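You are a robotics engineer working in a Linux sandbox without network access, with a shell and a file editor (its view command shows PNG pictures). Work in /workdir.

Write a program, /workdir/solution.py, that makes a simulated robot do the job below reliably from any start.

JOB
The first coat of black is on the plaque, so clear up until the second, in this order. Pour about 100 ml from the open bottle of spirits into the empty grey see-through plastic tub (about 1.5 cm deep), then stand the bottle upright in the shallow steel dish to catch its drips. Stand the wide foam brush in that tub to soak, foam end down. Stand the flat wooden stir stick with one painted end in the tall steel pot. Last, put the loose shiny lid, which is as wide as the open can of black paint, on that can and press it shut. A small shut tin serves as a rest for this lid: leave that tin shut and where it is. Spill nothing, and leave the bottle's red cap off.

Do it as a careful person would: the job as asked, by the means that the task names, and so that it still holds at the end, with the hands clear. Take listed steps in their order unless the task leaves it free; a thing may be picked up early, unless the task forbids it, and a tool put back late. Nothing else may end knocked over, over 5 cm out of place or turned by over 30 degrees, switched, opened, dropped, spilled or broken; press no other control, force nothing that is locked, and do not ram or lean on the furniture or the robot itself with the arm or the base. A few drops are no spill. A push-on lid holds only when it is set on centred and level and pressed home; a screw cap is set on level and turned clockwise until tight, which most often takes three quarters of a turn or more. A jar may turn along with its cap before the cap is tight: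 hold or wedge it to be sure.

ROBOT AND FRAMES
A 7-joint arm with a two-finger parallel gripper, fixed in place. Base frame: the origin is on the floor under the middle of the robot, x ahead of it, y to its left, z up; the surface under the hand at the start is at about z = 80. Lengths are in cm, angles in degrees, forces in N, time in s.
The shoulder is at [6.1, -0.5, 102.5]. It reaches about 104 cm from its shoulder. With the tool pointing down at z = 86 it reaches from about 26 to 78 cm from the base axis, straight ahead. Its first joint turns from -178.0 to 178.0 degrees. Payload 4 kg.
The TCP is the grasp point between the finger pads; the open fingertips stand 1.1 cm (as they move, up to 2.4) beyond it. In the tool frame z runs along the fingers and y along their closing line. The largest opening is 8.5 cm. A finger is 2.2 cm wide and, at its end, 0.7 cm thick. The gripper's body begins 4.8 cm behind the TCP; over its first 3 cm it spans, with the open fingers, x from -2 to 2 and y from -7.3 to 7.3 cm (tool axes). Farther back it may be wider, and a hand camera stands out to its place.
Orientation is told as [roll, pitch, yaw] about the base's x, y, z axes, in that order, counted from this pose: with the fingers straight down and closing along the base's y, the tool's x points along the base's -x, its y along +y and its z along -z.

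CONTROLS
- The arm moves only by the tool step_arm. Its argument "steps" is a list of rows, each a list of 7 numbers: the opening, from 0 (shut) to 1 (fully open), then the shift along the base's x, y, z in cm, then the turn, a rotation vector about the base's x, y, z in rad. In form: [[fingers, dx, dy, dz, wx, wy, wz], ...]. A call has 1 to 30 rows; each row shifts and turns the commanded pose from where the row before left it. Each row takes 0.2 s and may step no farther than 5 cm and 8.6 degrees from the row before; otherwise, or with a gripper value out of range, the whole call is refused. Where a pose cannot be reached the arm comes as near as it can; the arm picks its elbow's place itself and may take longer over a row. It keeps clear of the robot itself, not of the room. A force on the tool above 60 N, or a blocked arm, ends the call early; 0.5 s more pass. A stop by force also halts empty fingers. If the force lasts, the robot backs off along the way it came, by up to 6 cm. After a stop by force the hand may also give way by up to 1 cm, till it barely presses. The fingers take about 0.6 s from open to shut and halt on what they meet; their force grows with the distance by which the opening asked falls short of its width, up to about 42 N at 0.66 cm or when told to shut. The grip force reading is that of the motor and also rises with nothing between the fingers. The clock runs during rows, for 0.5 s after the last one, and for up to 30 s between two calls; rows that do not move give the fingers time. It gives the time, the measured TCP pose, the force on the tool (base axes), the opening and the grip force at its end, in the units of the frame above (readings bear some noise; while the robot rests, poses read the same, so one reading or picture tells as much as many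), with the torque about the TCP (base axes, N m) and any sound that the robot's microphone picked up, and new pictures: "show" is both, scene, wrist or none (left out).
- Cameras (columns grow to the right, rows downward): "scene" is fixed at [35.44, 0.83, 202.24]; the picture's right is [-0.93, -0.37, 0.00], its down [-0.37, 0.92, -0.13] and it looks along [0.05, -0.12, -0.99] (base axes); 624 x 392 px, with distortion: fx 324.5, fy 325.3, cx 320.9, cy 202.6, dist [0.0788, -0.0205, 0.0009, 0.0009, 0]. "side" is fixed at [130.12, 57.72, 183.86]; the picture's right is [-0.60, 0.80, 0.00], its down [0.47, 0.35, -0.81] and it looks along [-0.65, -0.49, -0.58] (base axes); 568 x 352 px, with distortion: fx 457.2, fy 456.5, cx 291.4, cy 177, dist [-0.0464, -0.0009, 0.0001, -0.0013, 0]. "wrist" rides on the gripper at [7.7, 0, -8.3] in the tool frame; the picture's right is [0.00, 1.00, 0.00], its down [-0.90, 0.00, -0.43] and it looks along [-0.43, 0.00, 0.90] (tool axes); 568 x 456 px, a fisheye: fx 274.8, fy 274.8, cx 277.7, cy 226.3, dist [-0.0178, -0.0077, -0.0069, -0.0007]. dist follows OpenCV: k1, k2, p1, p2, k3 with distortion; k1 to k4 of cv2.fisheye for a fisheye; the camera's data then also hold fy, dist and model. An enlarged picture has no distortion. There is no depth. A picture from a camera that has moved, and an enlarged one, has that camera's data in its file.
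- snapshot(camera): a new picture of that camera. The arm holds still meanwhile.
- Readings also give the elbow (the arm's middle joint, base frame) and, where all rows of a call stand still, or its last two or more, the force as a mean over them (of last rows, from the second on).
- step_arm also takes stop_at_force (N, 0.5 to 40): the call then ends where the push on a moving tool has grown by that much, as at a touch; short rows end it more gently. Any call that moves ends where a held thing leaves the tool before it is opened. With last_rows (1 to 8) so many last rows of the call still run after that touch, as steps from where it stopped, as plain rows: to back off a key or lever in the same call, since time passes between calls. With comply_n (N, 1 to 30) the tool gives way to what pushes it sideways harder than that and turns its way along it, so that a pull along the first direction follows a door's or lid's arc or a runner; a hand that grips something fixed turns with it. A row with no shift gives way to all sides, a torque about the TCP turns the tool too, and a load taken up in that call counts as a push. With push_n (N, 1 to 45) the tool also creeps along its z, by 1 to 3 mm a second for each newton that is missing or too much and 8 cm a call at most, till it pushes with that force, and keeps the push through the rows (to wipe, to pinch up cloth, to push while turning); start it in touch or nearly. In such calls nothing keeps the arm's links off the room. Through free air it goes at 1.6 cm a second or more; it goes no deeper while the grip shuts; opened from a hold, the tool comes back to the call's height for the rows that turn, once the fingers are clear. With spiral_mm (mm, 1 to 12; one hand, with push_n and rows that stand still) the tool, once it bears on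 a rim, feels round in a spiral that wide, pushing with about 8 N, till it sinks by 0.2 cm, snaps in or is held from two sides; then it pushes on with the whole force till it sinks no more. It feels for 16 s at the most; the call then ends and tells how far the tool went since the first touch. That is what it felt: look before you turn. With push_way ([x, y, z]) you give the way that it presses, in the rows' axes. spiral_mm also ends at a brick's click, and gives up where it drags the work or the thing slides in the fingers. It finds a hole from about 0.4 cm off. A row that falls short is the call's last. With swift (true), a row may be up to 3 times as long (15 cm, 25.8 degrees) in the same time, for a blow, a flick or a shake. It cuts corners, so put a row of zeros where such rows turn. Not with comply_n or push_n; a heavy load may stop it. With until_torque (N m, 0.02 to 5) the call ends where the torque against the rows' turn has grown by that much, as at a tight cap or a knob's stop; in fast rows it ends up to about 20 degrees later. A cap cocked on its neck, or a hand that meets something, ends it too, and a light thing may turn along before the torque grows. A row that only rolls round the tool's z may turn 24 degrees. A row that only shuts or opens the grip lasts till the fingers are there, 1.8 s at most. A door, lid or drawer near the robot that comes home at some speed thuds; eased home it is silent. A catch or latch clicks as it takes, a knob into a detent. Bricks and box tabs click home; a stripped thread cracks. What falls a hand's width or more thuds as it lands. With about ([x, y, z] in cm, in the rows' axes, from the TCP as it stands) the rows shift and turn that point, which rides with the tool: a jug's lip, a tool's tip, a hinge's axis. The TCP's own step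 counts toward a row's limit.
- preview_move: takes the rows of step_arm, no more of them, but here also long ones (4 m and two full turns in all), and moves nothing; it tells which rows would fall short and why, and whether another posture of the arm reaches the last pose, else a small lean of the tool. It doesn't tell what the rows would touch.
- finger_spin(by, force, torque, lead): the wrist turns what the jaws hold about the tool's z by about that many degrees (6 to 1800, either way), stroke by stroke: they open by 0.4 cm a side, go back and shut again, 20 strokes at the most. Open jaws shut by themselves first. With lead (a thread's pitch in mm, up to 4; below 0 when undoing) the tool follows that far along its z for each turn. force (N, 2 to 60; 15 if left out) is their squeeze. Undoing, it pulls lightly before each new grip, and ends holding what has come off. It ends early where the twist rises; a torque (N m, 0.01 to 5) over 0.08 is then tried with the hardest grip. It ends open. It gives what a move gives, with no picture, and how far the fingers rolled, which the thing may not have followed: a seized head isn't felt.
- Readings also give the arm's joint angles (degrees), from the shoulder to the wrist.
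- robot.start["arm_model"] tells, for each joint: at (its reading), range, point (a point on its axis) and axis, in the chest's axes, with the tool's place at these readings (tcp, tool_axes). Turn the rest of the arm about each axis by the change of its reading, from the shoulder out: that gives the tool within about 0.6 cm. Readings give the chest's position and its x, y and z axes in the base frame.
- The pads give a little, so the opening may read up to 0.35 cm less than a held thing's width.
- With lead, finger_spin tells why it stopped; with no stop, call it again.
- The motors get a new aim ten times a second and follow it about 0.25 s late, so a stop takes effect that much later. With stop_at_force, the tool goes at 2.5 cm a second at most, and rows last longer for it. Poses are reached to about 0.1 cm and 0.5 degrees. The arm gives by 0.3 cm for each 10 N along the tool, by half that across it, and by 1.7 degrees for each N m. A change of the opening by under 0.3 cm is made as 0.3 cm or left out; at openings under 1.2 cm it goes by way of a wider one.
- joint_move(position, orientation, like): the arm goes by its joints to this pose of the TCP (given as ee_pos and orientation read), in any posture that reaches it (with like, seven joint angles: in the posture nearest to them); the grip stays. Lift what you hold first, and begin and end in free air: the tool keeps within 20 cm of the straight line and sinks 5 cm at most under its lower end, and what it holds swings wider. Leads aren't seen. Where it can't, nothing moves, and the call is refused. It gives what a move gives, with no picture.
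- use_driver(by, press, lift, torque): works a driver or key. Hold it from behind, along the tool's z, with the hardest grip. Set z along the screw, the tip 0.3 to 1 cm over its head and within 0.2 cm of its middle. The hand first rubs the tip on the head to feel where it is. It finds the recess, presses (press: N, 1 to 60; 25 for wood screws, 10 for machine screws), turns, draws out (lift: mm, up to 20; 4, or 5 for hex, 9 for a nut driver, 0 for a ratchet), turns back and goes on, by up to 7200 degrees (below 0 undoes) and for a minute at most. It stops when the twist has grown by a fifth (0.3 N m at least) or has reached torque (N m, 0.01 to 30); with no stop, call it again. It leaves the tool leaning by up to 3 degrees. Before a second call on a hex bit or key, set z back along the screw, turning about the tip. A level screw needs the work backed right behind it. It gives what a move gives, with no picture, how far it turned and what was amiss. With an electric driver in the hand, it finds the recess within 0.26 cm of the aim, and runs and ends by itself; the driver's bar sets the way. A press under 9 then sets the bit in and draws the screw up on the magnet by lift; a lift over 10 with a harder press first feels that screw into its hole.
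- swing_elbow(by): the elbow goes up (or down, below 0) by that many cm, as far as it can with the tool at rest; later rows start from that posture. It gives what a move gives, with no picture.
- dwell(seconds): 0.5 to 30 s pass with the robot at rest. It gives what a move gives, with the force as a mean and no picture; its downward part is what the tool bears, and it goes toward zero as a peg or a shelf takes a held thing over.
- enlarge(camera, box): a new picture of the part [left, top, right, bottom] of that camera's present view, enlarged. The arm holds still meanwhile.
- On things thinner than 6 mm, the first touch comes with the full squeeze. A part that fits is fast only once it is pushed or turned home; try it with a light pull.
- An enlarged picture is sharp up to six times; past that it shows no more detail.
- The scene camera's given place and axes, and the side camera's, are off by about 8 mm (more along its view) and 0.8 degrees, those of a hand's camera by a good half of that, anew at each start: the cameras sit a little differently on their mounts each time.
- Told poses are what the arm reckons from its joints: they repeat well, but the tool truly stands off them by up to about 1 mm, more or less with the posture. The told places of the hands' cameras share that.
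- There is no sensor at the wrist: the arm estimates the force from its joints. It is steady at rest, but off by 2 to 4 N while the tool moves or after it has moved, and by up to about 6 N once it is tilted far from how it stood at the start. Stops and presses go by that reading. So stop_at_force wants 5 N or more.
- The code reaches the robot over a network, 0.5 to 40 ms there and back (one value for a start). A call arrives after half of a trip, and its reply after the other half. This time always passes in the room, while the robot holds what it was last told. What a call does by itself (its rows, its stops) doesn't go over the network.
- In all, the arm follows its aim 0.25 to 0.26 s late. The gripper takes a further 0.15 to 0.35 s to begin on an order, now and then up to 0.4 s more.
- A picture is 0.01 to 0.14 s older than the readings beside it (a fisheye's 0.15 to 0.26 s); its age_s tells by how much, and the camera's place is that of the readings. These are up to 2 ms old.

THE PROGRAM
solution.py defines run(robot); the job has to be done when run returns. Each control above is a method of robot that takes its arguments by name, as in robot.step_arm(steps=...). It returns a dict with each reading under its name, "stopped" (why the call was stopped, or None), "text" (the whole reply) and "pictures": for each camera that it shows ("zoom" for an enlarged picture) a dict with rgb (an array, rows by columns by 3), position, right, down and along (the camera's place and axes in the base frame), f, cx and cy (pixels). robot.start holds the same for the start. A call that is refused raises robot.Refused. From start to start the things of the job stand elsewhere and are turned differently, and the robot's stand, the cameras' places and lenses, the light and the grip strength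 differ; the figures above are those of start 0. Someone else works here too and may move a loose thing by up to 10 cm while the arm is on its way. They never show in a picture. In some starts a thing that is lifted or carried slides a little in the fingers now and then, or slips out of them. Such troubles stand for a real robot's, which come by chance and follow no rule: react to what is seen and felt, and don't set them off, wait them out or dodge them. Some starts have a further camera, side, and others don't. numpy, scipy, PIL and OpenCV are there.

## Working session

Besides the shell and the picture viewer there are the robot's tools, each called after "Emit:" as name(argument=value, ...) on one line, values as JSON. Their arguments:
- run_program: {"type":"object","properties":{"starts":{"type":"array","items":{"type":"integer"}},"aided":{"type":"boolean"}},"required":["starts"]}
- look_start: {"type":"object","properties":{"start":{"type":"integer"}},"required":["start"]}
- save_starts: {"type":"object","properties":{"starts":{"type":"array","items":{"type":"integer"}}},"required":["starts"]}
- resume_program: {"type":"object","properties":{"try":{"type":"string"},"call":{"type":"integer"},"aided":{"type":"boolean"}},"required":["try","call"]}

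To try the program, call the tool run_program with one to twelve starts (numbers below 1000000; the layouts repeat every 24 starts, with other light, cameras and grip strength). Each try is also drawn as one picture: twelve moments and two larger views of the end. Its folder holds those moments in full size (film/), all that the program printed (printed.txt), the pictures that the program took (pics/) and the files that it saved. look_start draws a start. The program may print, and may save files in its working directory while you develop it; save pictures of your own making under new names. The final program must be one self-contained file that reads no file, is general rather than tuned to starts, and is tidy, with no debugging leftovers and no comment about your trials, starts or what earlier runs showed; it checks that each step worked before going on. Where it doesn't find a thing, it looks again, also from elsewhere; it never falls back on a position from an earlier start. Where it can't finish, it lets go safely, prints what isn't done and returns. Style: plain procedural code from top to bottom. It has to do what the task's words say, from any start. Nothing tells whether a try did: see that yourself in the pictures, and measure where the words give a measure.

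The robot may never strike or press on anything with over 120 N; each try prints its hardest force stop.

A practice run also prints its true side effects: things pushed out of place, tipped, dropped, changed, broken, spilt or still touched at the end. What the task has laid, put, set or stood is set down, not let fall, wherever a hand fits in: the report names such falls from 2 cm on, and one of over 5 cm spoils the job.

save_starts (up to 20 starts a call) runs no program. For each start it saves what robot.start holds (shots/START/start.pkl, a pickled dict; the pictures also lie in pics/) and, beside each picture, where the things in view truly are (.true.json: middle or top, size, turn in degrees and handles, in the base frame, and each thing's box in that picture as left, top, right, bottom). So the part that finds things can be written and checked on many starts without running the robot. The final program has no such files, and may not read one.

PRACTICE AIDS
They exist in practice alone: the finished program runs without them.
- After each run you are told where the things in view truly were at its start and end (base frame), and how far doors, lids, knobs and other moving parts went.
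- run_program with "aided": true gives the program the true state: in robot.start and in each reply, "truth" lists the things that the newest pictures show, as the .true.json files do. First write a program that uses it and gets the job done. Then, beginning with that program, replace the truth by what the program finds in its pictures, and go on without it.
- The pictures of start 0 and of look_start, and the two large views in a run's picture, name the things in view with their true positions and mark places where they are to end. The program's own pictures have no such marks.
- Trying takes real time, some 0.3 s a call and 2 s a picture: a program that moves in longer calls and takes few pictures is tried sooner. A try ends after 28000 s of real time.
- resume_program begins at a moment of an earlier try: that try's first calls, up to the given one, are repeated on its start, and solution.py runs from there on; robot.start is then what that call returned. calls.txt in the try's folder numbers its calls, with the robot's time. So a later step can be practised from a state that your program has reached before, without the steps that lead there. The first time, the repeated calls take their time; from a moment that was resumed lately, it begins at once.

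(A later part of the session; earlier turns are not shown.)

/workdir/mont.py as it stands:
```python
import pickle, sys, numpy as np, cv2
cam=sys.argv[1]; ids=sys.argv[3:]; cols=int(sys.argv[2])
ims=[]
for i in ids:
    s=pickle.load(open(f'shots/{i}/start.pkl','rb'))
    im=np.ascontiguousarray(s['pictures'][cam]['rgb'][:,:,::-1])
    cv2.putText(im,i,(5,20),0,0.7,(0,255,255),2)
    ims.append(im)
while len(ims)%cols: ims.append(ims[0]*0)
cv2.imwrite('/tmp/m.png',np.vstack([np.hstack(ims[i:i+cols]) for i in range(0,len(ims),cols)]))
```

View /tmp/m.png

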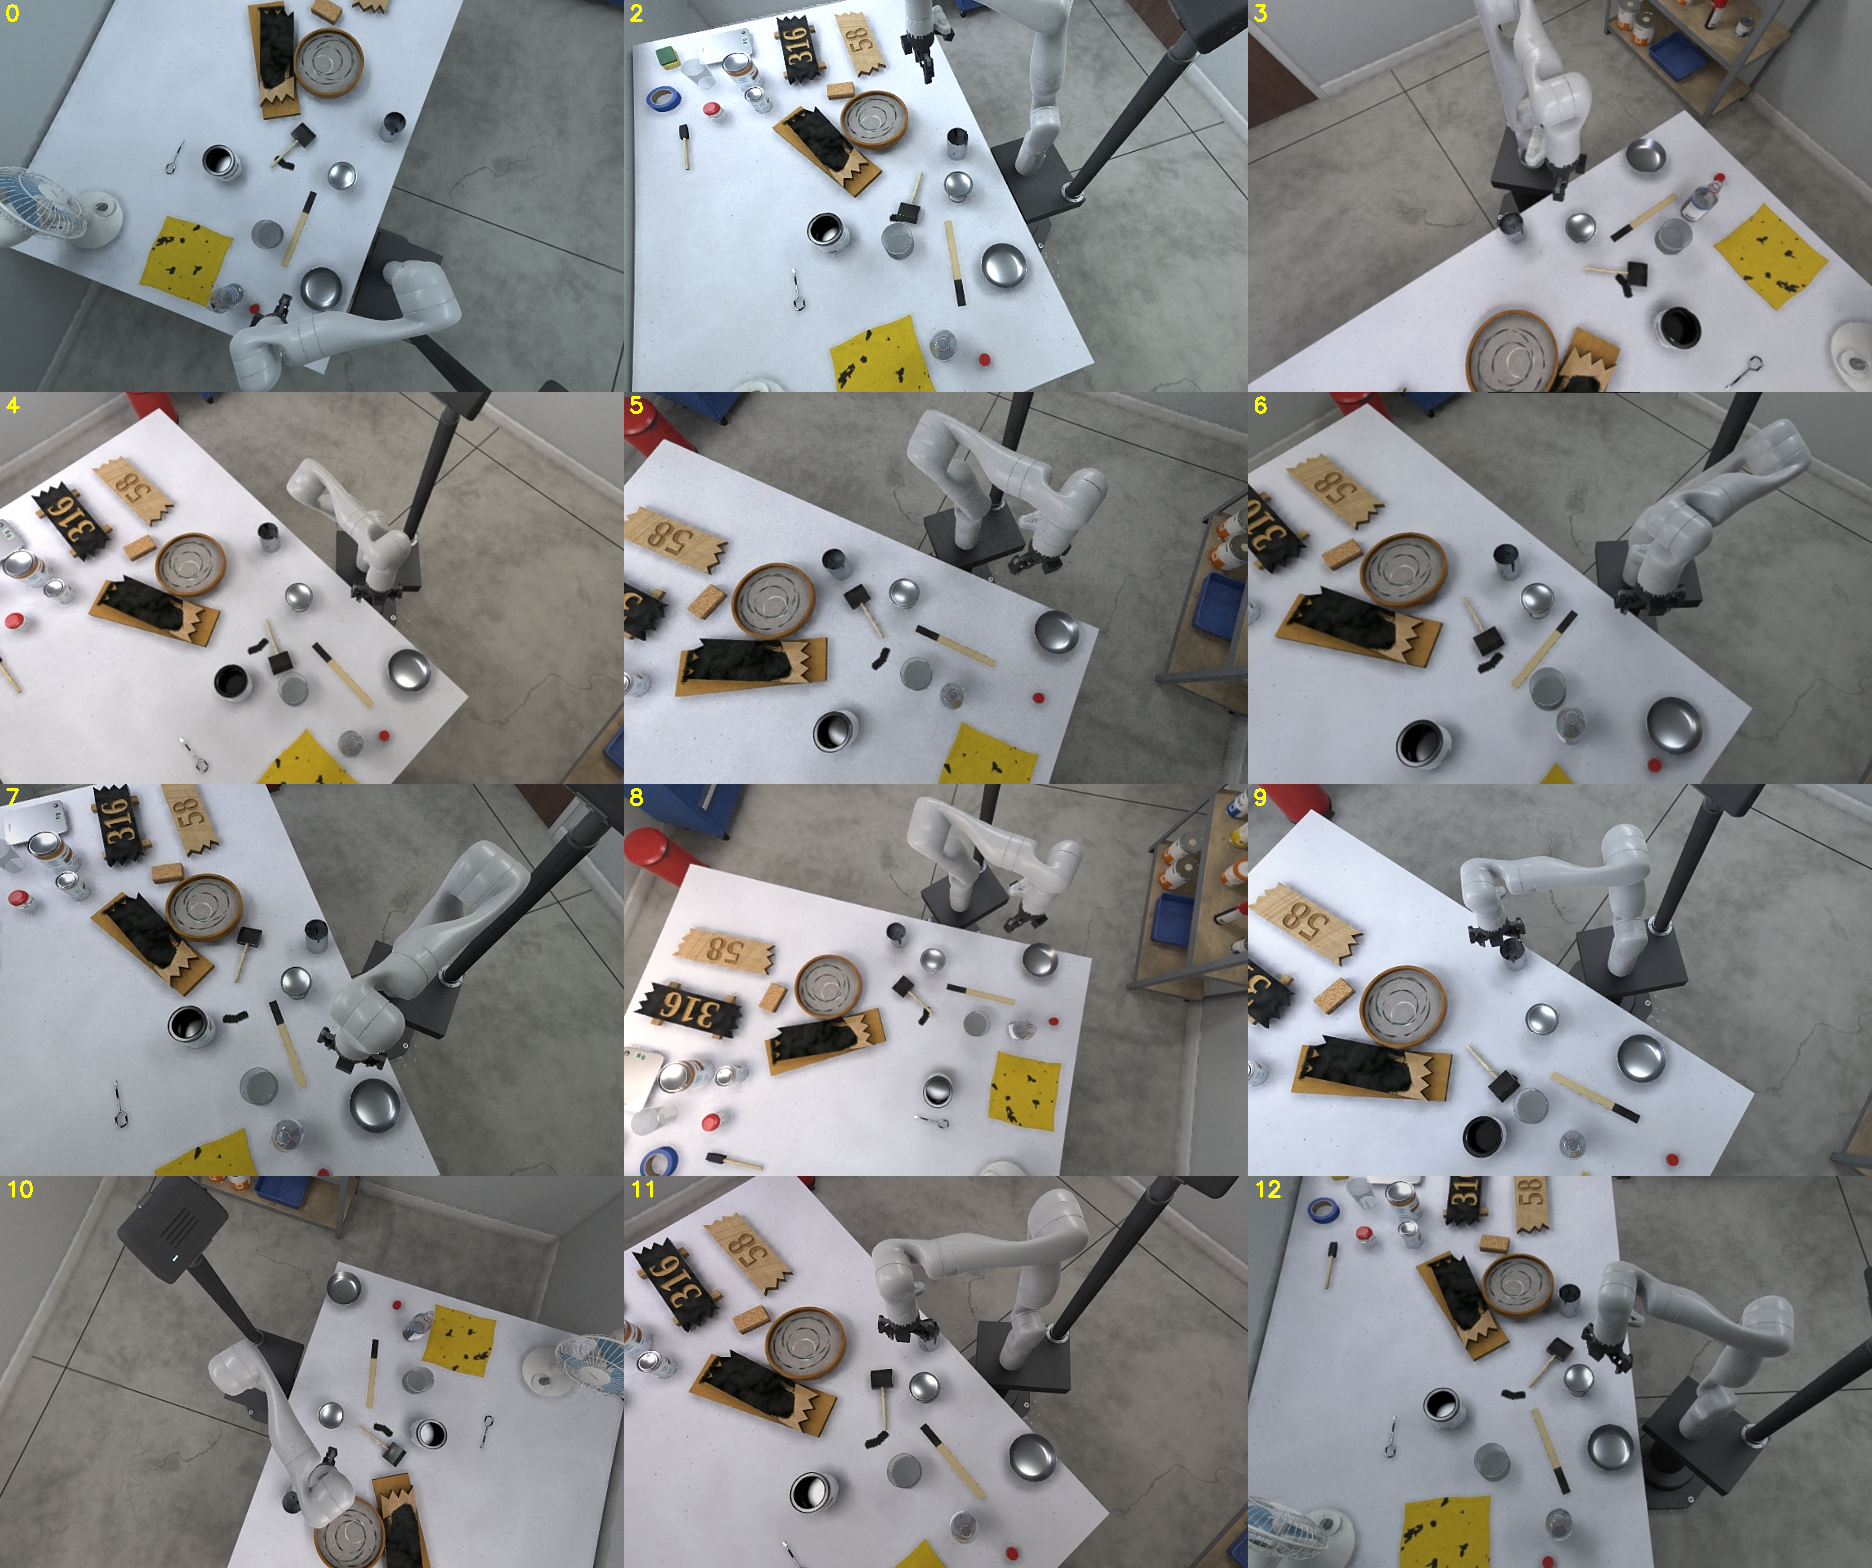

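```bash
cd /workdir; python3 mont.py scene 3 13 14 15 16 17 18 19 20 21 22 23 24; cat > dump2.py <<'E'
import pickle, json, glob, os, sys
import numpy as np
names=['spirits bottle','rinsing tub','steel parts dish','wide foam brush','stir stick','brush pot','black enamel can','black enamel can lid']
print(names)
allnames=set()
for d in sorted(glob.glob('shots/*'), key=lambda x:int(x.split('/')[1])):
    s = pickle.load(open(d+'/start.pkl','rb'))
    th={}
    for f in glob.glob(d+'/pics/*true.json'):
        for t in json.load(open(f))['things']: th[t['name']]=t
    allnames|=set(th)
    if 'steel parts dish' not in th and 'dish' in th: th['steel parts dish']={'centre':th['dish']['top'],'yaw':0,'size':0}
    out=d[6:]+' '
    for n in names:
        if n in th:
            c=th[n]['centre']; out+='(%3.0f,%3.0f|%2.0f'%(c[0],c[1],np.hypot(c[0]-6,c[1]))+(' %4.0f'%th[n]['yaw'] if n in names[3:5] else '')+') '
        else: out+='(   --     ) '
    print(out, s['chest position'], len(s['pictures']))
print(allnames)
for t in json.load(open('shots/10/pics/000_scene.true.json'))['things']: print(t)
E
python3 dump2.py
```

```text
['spirits bottle', 'rinsing tub', 'steel parts dish', 'wide foam brush', 'stir stick', 'brush pot', 'black enamel can', 'black enamel can lid']
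0 ( 59, 28|60) ( 55,  4|49) ( 30, 15|29) ( 61,-28|62 -114) ( 46, -2|40  -90) ( 28,-49|54) ( 80,-14|76) (   --     )  [-0.01, 0.01, 102.49] 3
2 ( 60, 53|76) ( 64, 17|61) ( 34, 36|45) ( 53, -0|47   57) ( 48, 29|51   79) ( 32,-12|29) ( 85,  7|79) ( 38,  5|32)  [0.0, -0.0, 102.49] 3
3 ( 68,-16|64) ( 61,-27|62) ( 50,  3|44) ( 43,-42|55    4) ( 52,-20|50 -135) (  8,-34|34) ( 63,-56|80) ( 30,-30|39)  [-0.02, -0.01, 102.48] 3
4 ( 78, -8|72) ( 60,-27|61) ( 52, 13|48) ( 42,-36|51   22) ( 54,-11|49 -136) (  1,-40|40) ( 59,-48|71) ( 27,-27|34)  [0.01, 0.01, 102.47] 3
5 ( 60,-27|61) ( 50,-35|56) ( 53, 14|49) ( 25,-45|48 -166) ( 45,-20|44 -135) (  5,-49|49) ( 57,-63|82) (   --     )  [-0.01, -0.0, 102.48] 3
6 ( 58,-25|58) ( 47,-31|52) ( 58,  3|52) ( 23,-53|56   29) ( 33,-32|42  140) (  5,-43|43) ( 60,-64|83) ( 20,-34|37)  [0.01, 0.01, 102.48] 3
7 ( 65,-13|60) ( 57,-27|57) ( 48,  6|42) ( 21,-53|55 -168) ( 41,-26|44 -134) (  5,-32|32) ( 49,-54|69) ( 23,-30|35)  [-0.0, 0.03, 102.49] 3
8 ( 69,-12|64) ( 58,-25|58) ( 50, 13|45) ( 37,-41|51 -163) ( 49,-16|46 -135) (  9,-34|34) ( 72,-51|83) ( 27,-27|34)  [0.02, -0.02, 102.5] 3
9 ( 61,-28|62) ( 48,-38|57) ( 40, -2|34) ( 33,-50|57   33) ( 49,-19|47   52) ( -0,-36|36) ( 54,-53|71) ( 23,-30|35)  [0.01, -0.0, 102.49] 3
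10 ( 59, 40|66) ( 67, 20|64) ( 26, 48|52) ( 59, -8|54  -20) ( 49, 18|47  103) ( 35,-39|49) ( 76,  1|70) ( 38, -5|32)  [0.01, 0.01, 102.48] 3
11 ( 64,-15|60) ( 50,-34|56) ( 42,  6|37) ( 28,-44|50 -169) ( 45,-20|44 -135) (  4,-31|31) ( 58,-60|80) ( 23,-30|35)  [-0.02, -0.01, 102.45] 3
12 ( 61,-11|56) ( 62,-39|68) ( 33,-15|31) ( 26,-51|55 -174) ( 46,-30|50   64) (  2,-61|61) ( 60,-63|83) ( 23,-38|41)  [0.01, 0.0, 102.49] 3
13 ( 70,-12|65) ( 62,-37|67) ( 50,  0|44) ( 42,-50|62 -121) ( 49,-23|49 -135) ( 16,-50|51) ( 56,-59|77) ( 27,-34|40)  [-0.01, -0.01, 102.48] 3
14 ( 72,-21|69) ( 64,-34|68) ( 60, 16|56) ( 38,-46|56  154) ( 52,-25|52 -151) ( 12,-39|40) ( 61,-61|82) ( 27,-34|40)  [-0.01, 0.02, 102.48] 3
15 ( 83, -8|77) ( 66,-19|63) ( 61, 18|58) ( 44,-37|53   99) ( 48,-23|48  -61) (  5,-59|59) ( 67,-60|85) ( 30,-30|39)  [-0.02, -0.0, 102.47] 3
16 ( 73, -6|67) ( 60,-31|62) ( 45,-10|40) ( 47,-42|59  125) ( 52,-20|50 -135) (  3,-38|39) ( 64,-61|84) ( 30,-30|39)  [-0.01, 0.02, 102.48] 3
17 ( 69,-18|65) ( 52,-35|58) ( 55, -2|49) ( 45,-54|67 -169) ( 45,-27|48 -135) (  1,-39|39) ( 63,-64|86) ( 23,-38|41)  [-0.0, 0.0, 102.49] 3
18 ( 48, 36|55) ( 55,  2|49) ( 27, 13|24) ( 54,-25|54 -114) ( 46, 13|42  -90) ( 25,-27|33) ( 72,-11|67) ( 38,-10|34)  [0.01, 0.01, 102.48] 3
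19 ( 62,-22|60) ( 44,-34|51) ( 53,  5|47) ( 22,-48|50  -81) ( 45,-20|44 -135) (  2,-43|43) ( 64,-57|82) ( 23,-30|35)  [0.01, -0.0, 102.47] 3
20 ( 62, 21|60) ( 62,  1|56) ( 34, 34|44) ( 56,-25|56  -41) ( 53, 22|52   88) ( 31,-40|47) ( 76, -2|70) ( 38,-10|34)  [0.01, -0.01, 102.48] 3
21 ( 65, 37|70) ( 61, 17|58) ( 39, 38|50) ( 59, -7|54   60) ( 51, 18|48  -90) ( 38,-46|56) ( 82, 12|77) ( 43, -5|37)  [0.01, 0.0, 102.48] 3
22 ( 75, -8|69) ( 60,-24|60) ( 62, 16|58) ( 52,-45|64  -79) ( 56,-15|52   48) (  1,-42|42) ( 70,-53|83) (   --     )  [0.01, -0.0, 102.48] 3
23 ( 69,-16|65) ( 50,-35|56) ( 58,  8|53) ( 32,-48|54   17) ( 45,-26|47   36) (  9,-52|52) ( 60,-47|72) ( 20,-34|37)  [0.0, -0.0, 102.47] 3
24 ( 59, 28|60) ( 55,  4|49) ( 30, 15|29) ( 61,-28|62 -114) ( 46, -2|40  -90) ( 28,-49|54) ( 80,-14|76) ( 38,-25|41)  [-0.01, -0.01, 102.47] 3
26 ( 60, 53|76) ( 64, 17|61) ( 34, 36|45) ( 53, -0|47   57) ( 48, 29|51   79) ( 32,-12|29) ( 85,  7|79) ( 38,  5|32)  [0.01, -0.0, 102.47] 3
27 ( 68,-16|64) ( 61,-27|62) ( 50,  3|44) ( 43,-42|55    4) ( 52,-20|50 -135) (  8,-34|34) ( 63,-56|80) (   --     )  [0.02, -0.01, 102.49] 3
28 ( 78, -8|72) ( 60,-27|61) ( 52, 13|48) ( 42,-36|51   22) ( 54,-11|49 -136) (  1,-40|40) ( 59,-48|71) ( 27,-27|34)  [0.01, 0.01, 102.49] 3
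29 ( 60,-27|61) ( 50,-35|56) ( 53, 14|49) ( 25,-45|48 -166) ( 45,-20|44 -135) (  5,-49|49) ( 57,-63|82) ( 23,-30|35)  [0.01, 0.0, 102.48] 3
30 ( 58,-25|58) ( 47,-31|52) ( 58,  3|52) ( 23,-53|56   29) ( 33,-32|42  140) (  5,-43|43) ( 60,-64|83) ( 20,-34|37)  [0.01, 0.01, 102.49] 3
31 ( 65,-13|60) ( 57,-27|57) ( 48,  6|42) ( 21,-53|55 -168) ( 41,-26|44 -134) (  5,-32|32) ( 49,-54|69) ( 23,-30|35)  [0.01, -0.01, 102.47] 3
{'turntable tray', 'wide foam brush', 'spirits bottle', 'black enamel can lid', 'lid', 'rinsing tub', 'small enamel tin', 'black enamel can', 'dish', 'brush pot', 'steel parts dish', 'stir stick', 'wide foam brush head'}
{'name': 'spirits bottle', 'centre': [59.4, 39.5, 92.1], 'size': [7.6, 7.6, 24.3], 'yaw': -84.0, 'tilt': 0, 'foot_top_z': [80.0, 104.3], 'box': [401, 135, 435, 167]}
{'name': 'rinsing tub', 'centre': [66.9, 20.0, 84.7], 'size': [10.0, 10.0, 9.5], 'yaw': -85.0, 'tilt': 0, 'foot_top_z': [80.0, 89.5], 'box': [402, 190, 434, 218]}
{'name': 'dish', 'top': [25.8, 48.5, 80.4], 'size': [8.4, 8.4], 'yaw': -4.0}
{'name': 'wide foam brush', 'centre': [59.4, -8.3, 80.8], 'size': [18.5, 6.0, 1.1], 'yaw': -20.0, 'tilt': 2, 'foot_top_z': [80.0, 81.7], 'box': [359, 249, 389, 274]}
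{'name': 'stir stick', 'centre': [49.3, 17.9, 80.2], 'size': [30.0, 2.7, 0.4], 'yaw': 103.0, 'tilt': 0, 'foot_top_z': [80.0, 80.4], 'box': [366, 163, 378, 233]}
{'name': 'brush pot', 'centre': [34.8, -39.3, 85.2], 'size': [8.0, 8.0, 10.5], 'yaw': -34.0, 'tilt': 0, 'foot_top_z': [80.0, 90.5], 'box': [282, 309, 301, 338]}
{'name': 'black enamel can', 'centre': [76.2, 0.8, 85.4], 'size': [11.1, 11.1, 10.9], 'yaw': 80.0, 'tilt': 0, 'foot_top_z': [80.0, 90.9], 'box': [409, 243, 447, 273]}
{'name': 'black enamel can lid', 'centre': [38.0, -5.0, 87.9], 'size': [10.5, 10.5, 0.7], 'yaw': -90.0, 'tilt': 0, 'foot_top_z': [87.5, 88.2], 'box': [318, 226, 344, 253]}
{'name': 'small enamel tin', 'centre': [38.0, -5.0, 83.5], 'size': [7.2, 7.2, 7.1], 'yaw': -90.0, 'tilt': 0, 'foot_top_z': [80.0, 87.1]}
{'name': 'turntable tray', 'centre': [58.4, -43.9, 85.1], 'handles': [[45.7, -43.9, 86.7]], 'moves': 'turns', 'axis': [0.0, 0.0, 1.0], 'pivot': [58.4, -43.9, 84.0], 'now': -0.0, 'shut_open': [0.0, 360.0], 'box': [314, 319, 386, 400]}
{'name': 'wide foam brush head', 'centre': [67.3, -11.1, 81.1], 'corners': [[71.6, -9.8, 81.1], [65.7, -6.6, 81.1], [63.2, -13.6, 82.1], [69.8, -14.9, 81.2]], 'top_z': 82.2, 'box': [382, 265, 407, 292]}
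```

View /tmp/m.png

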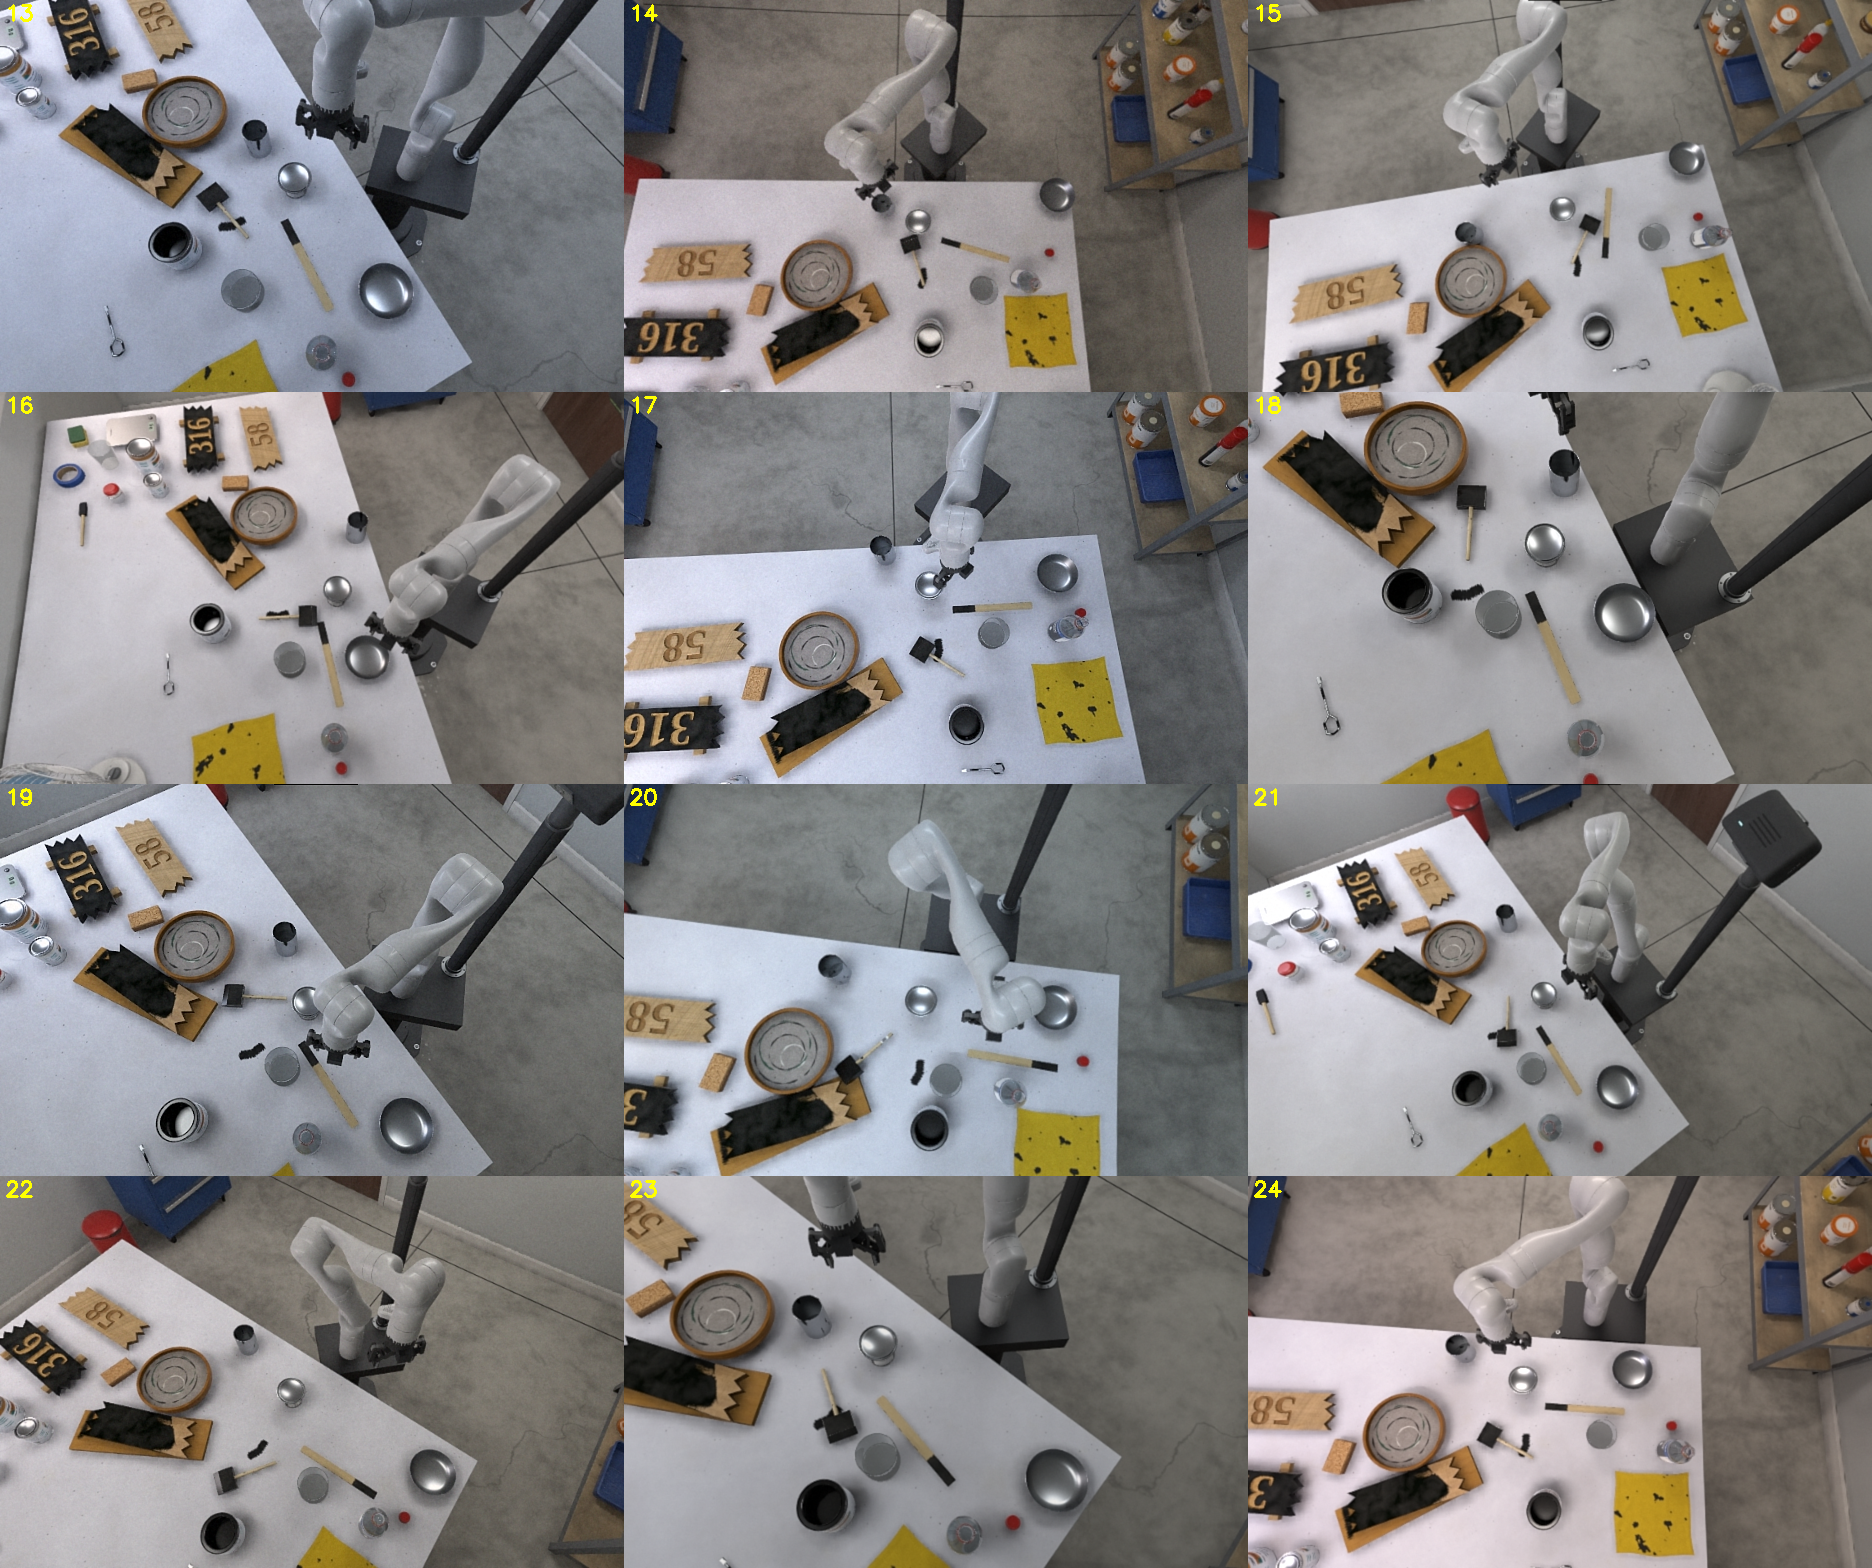

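```bash
cd /workdir; cat > solution.py <<'E'
import numpy as np, cv2, pickle, time, os
def proj(p,P):
    d=np.array(P)-p['position']; v=np.array([d@p['right'],d@p['down'],d@p['along']])
    return p['cx']+p['f']*v[0]/v[2], p['cy']+p['f']*v[1]/v[2], p['f']/v[2]
def run(robot):
    s=robot.start
    print(os.getcwd(), [m for m in dir(robot) if not m.startswith('_')])
    print(s['truth'])
    th={t['name']:t for t in s['truth']} if isinstance(s['truth'],list) else s['truth']
    for cam in ('side','scene'):
      for n in ['spirits bottle','rinsing tub','steel parts dish','wide foam brush','brush pot','black enamel can','black enamel can lid']:
        if n not in th: continue
        u,v,k=proj(s['pictures'][cam],th[n]['centre'])
        h=k*(15 if n in('spirits bottle','wide foam brush') else 10)
        t=time.time()
        try:
            r=robot.enlarge(camera=cam,box=[int(u-h),int(v-h),int(u+h),int(v+h)])
        except robot.Refused as e:
            print(n,e); continue
        z=r['pictures']['zoom']
        print(n,cam,2*h,time.time()-t,{a:(b.shape if a=='rgb' else b) for a,b in z.items()})
    print(r['text']); print(r.keys())
E
```

```text
(no output)
```

Emit:
run_program(starts=[24], aided=true)

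```text
start 24: the program ran to its end; ended at 1 s after 12 calls; force stops 0; side effects: none; picture: runs/003_start24/film.png
truly, at the start (base frame, cm): spirits bottle middle [59.1, 28.1, 92.1], turned -37.0 degrees; rinsing tub middle [55.2, 4.0, 84.7], turned 128.0 degrees; dish top [30.5, 14.7, 80.4], turned -19.0 degrees; wide foam brush middle [61.3, -28.2, 80.8], turned -114.0 degrees; stir stick middle [46.0, -2.0, 80.2], turned -90.0 degrees; brush pot middle [27.5, -49.2, 85.2], turned -129.0 degrees; black enamel can middle [80.4, -13.8, 85.4], turned -111.0 degrees; black enamel can lid middle [38.0, -25.0, 87.9], turned -90.0 degrees; small enamel tin middle [38.0, -25.0, 83.5], turned -90.0 degrees; wide foam brush head middle [57.9, -35.8, 81.1]
truly, at the end (base frame, cm): spirits bottle middle [59.1, 28.1, 92.1], turned -37.0 degrees; rinsing tub middle [55.2, 4.0, 84.7], turned 128.0 degrees; dish top [30.5, 14.7, 80.4], turned -19.0 degrees; wide foam brush middle [61.3, -28.2, 80.8], turned -114.0 degrees; stir stick middle [46.0, -2.0, 80.2], turned -90.0 degrees; brush pot middle [27.5, -49.2, 85.2], turned -129.0 degrees; black enamel can middle [80.4, -13.8, 85.4], turned -111.0 degrees; black enamel can lid middle [38.0, -25.0, 87.9], turned -90.0 degrees; small enamel tin middle [38.0, -25.0, 83.5], turned -90.0 degrees; wide foam brush head middle [57.9, -35.8, 81.1]
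-0.7914]), 'along': array([-0.791 , -0.0247, -0.6113]), 'f': 1434.7, 'cx': 450.9, 'cy': -309.6, 'age_s': 0.054, 'rgb': (351, 568, 3)}
black enamel can lid side 63.57370093789968 0.4290182590484619 {'position': array([128.93,  -2.71, 158.57]), 'right': array([-0.0312,  0.9995,  0.    ]), 'down': array([ 0.611 ,  0.0191, -0.7914]), 'along': array([-0.791 , -0.0247, -0.6113]), 'f': 2041.2, 'cx': 631.1, 'cy': 178.3, 'age_s': 0.038, 'rgb': (351, 568, 3)}
spirits bottle scene 90.68740325046757 0.5065407752990723 {'position': array([ 60.91,  -8.05, 202.1 ]), 'right': array([-0.0632,  0.998 ,  0.    ]), 'down': array([ 0.9749,  0.0618, -0.2141]), 'along': array([-0.2137, -0.0135, -0.9768]), 'f': 1405.4, 'cx': -150.6, 'cy': -112.1, 'age_s': 0.048, 'rgb': (388, 624, 3)}
rinsing tub scene 56.07692793687919 0.4937703609466553 {'position': array([ 60.91,  -8.05, 202.1 ]), 'right': array([-0.0632,  0.998 ,  0.    ]), 'down': array([ 0.9749,  0.0618, -0.2141]), 'along': array([-0.2137, -0.0135, -0.9768]), 'f': 2272.9, 'cx': 74.2, 'cy': -197.7, 'age_s': 0.021, 'rgb': (388, 624, 3)}
wide foam brush scene 82.03108667250416 0.4652416706085205 {'position': array([ 60.91,  -8.05, 202.1 ]), 'right': array([-0.0632,  0.998 ,  0.    ]), 'down': array([ 0.9749,  0.0618, -0.2141]), 'along': array([-0.2137, -0.0135, -0.9768]), 'f': 1556.3, 'cx': 578.2, 'cy': -130.3, 'age_s': 0.038, 'rgb': (388, 624, 3)}
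brush pot scene 53.24771603808573 0.43172383308410645 {'position': array([ 60.91,  -8.05, 202.1 ]), 'right': array([-0.0632,  0.998 ,  0.    ]), 'down': array([ 0.9749,  0.0618, -0.2141]), 'along': array([-0.2137, -0.0135, -0.9768]), 'f': 2399.6, 'cx': 1077.0, 'cy': 393.1, 'age_s': 0.045, 'rgb': (388, 624, 3)}
black enamel can scene 59.050906175734845 0.45558857917785645 {'position': array([ 60.91,  -8.05, 202.1 ]), 'right': array([-0.0632,  0.998 ,  0.    ]), 'down': array([ 0.9749,  0.0618, -0.2141]), 'along': array([-0.2137, -0.0135, -0.9768]), 'f': 2211.3, 'cx': 456.5, 'cy': -662.8, 'age_s': 0.052, 'rgb': (388, 624, 3)}
black enamel can lid scene 55.6244781026914 0.45659303665161133 {'position': array([ 60.91,  -8.05, 202.1 ]), 'right': array([-0.0632,  0.998 ,  0.    ]), 'down': array([ 0.9749,  0.0618, -0.2141]), 'along': array([-0.2137, -0.0135, -0.9768]), 'f': 2256.4, 'cx': 612.7, 'cy': 177.4, 'age_s': 0.025, 'rgb': (388, 624, 3)}
6.95 times; it has an f, cx and cy of its own
dict_keys(['stopped', 'text', '6.95 times; it has an f, cx and cy of its own', 'truth', 'pictures'])
```

```bash
cd /workdir; ls -R runs/003_start24; head -c 3000 runs/003_start24/printed.txt; cat runs/003_start24/calls.txt; cat > mm.py <<'E'
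import sys, cv2, numpy as np
# mm.py cols scale files...
cols=int(sys.argv[1]); sc=float(sys.argv[2]); ims=[]
for f in sys.argv[3:]:
    im=cv2.imread(f); im=cv2.resize(im,None,fx=sc,fy=sc,interpolation=cv2.INTER_AREA if sc<1 else cv2.INTER_CUBIC)
    p=f.split('/'); cv2.putText(im,(p[1] if len(p)>2 else '')+' '+p[-1][:-4],(3,14),0,0.45,(0,255,255),1); ims.append(im)
H=max(i.shape[0] for i in ims); W=max(i.shape[1] for i in ims)
ims=[np.pad(i,((0,H-i.shape[0]),(0,W-i.shape[1]),(0,0))) for i in ims]
while len(ims)%cols: ims.append(ims[0]*0)
cv2.imwrite('/tmp/m.png',np.vstack([np.hstack(ims[i:i+cols]) for i in range(0,len(ims),cols)]))
E
python3 mm.py 3 1 runs/003_start24/pics/*zoom*.png
```

```text
runs/003_start24:
calls.txt
film
film.png
pics
printed.txt
solution.py

runs/003_start24/film:
00_0s.png
01_0s.png
02_0s.png
03_0s.png
04_0s.png
05_0s.png
06_1s.png
07_1s.png
08_1s.png
09_1s.png
10_1s.png
11_1s.png

runs/003_start24/pics:
000_scene.json
000_scene.png
000_side.json
000_side.png
000_wrist.json
000_wrist.png
001_zoom.json
001_zoom.png
002_zoom.json
002_zoom.png
003_zoom.json
003_zoom.png
004_zoom.json
004_zoom.png
005_zoom.json
005_zoom.png
006_zoom.json
006_zoom.png
007_zoom.json
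007_zoom.png
008_zoom.json
008_zoom.png
009_zoom.json
009_zoom.png
010_zoom.json
010_zoom.png
011_zoom.json
011_zoom.png
012_zoom.json
012_zoom.png
/workdir/runs/003_start24 ['Refused', 'start']
[{'name': 'spirits bottle', 'centre': [59.1, 28.1, 92.1], 'size': [7.6, 7.6, 24.3], 'yaw': -37.0, 'tilt': 0, 'foot_top_z': [80.0, 104.3]}, {'name': 'rinsing tub', 'centre': [55.2, 4.0, 84.7], 'size': [10.0, 10.0, 9.5], 'yaw': 128.0, 'tilt': 0, 'foot_top_z': [80.0, 89.5]}, {'name': 'dish', 'top': [30.5, 14.7, 80.4], 'size': [8.4, 8.4], 'yaw': -19.0}, {'name': 'wide foam brush', 'centre': [61.3, -28.2, 80.8], 'size': [18.5, 6.0, 1.1], 'yaw': -114.0, 'tilt': 2, 'foot_top_z': [80.0, 81.7]}, {'name': 'stir stick', 'centre': [46.0, -2.0, 80.2], 'size': [30.0, 2.7, 0.4], 'yaw': -90.0, 'tilt': 0, 'foot_top_z': [80.0, 80.4]}, {'name': 'brush pot', 'centre': [27.5, -49.2, 85.2], 'size': [8.0, 8.0, 10.5], 'yaw': -129.0, 'tilt': 0, 'foot_top_z': [80.0, 90.5]}, {'name': 'black enamel can', 'centre': [80.4, -13.8, 85.4], 'size': [11.1, 11.1, 10.9], 'yaw': -111.0, 'tilt': 0, 'foot_top_z': [80.0, 90.9]}, {'name': 'black enamel can lid', 'centre': [38.0, -25.0, 87.9], 'size': [10.5, 10.5, 0.7], 'yaw': -90.0, 'tilt': 0, 'foot_top_z': [87.5, 88.2]}, {'name': 'small enamel tin', 'centre': [38.0, -25.0, 83.5], 'size': [7.2, 7.2, 7.1], 'yaw': -90.0, 'tilt': 0, 'foot_top_z': [80.0, 87.1]}, {'name': 'wide foam brush head', 'centre': [57.9, -35.8, 81.1], 'corners': [[62.5, -34.5, 81.1], [55.7, -31.6, 82.1], [54.0, -38.1, 81.2], [58.9, -40.2, 81.1]], 'top_z': 82.3}]
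spirits bottle side 115.98438039158876 0.8018298149108887 {'position': array([128.93,  -2.71, 158.57]), 'right': array([-0.0312,  0.9995,  0.    ]), 'down': array([ 0.611 ,  0.0191, -0.7914]), 'along': array([-0.791 , -0.0247, -0.6113]), 'f': 1093.2, 'cx': -97.8, 'cy': 54.1, 'age_s': 0.027, 'rgb': (351, 568, 3)}
rinsing tub side 71.18283453338132 0.47112154960632324 {'position': array([128.93,  -2.71, 158.57]), 'right': array([-0.0312,  0.9995,  0.    ]), 'down': array([ 0.611 ,  0.0191, -0.7914]), 'along': array([-0.791 , -0.0247, -0.6113]), 'f': 1804.1, 'cx': 127.9, 'cy': -59.0, 'age_s': 0.034, 'rgb': (351, 568, 3)}
wide foam brush side 108.50263472253098 0.5487136840820312 {'position': array([128.93,  -2.71, 158.57]), 'right': array([-0.0312,  0.9995,  0.    ]), 'down': array([ 0.611 ,  0.0191, -0.7914]), 'along': array([-0.791 , -0.0247, -0.6113]), 'f': 1177.8, 'cx': 558.2, 'cy': -54.7, 'age_s': 0.041, 'rgb': (351, 568, 3)}
brush pot side 58.25849683223186 0.349947452545166 {'position': array([128.93,  -2.71, 158.57]), 'right': array([-0.0312,  0.9995,  0.    ]), 'down': array([ 0.611 ,  0.0191, -0.7914]), 'along': array([-0.791 , -0.0247, -0.6113]), 'f': 2164.4, 'cx': 1032.4, 'cy': 261.6, 'age_s': 0.047, 'rgb': (351, 568, 3)}
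black enamel can side 88.18805963412342 0.42414164543151855 {'position': array([128.93,  -2.71, 158.57]), 'right': array([-0.0312,  0.9995,  0.    ]), 'down': array([ 0.611 ,  0.0191, -0.7914]), 'along': array([-0.791 , -0.0247, -0.6113]), 'f': 1434.7, 'cx': 450.9, 'cy': -309.6, 'age_s': 0.054, 'rgb': (351, 568, 3)}
black enamel can lid 1 0.1 s enlarge
2 0.1 s enlarge
3 0.1 s enlarge
4 0.2 s enlarge
5 0.2 s enlarge
6 0.3 s enlarge
7 0.3 s enlarge
8 0.3 s enlarge
9 0.4 s enlarge
10 0.4 s enlarge
11 0.5 s enlarge
12 0.5 s enlarge
```

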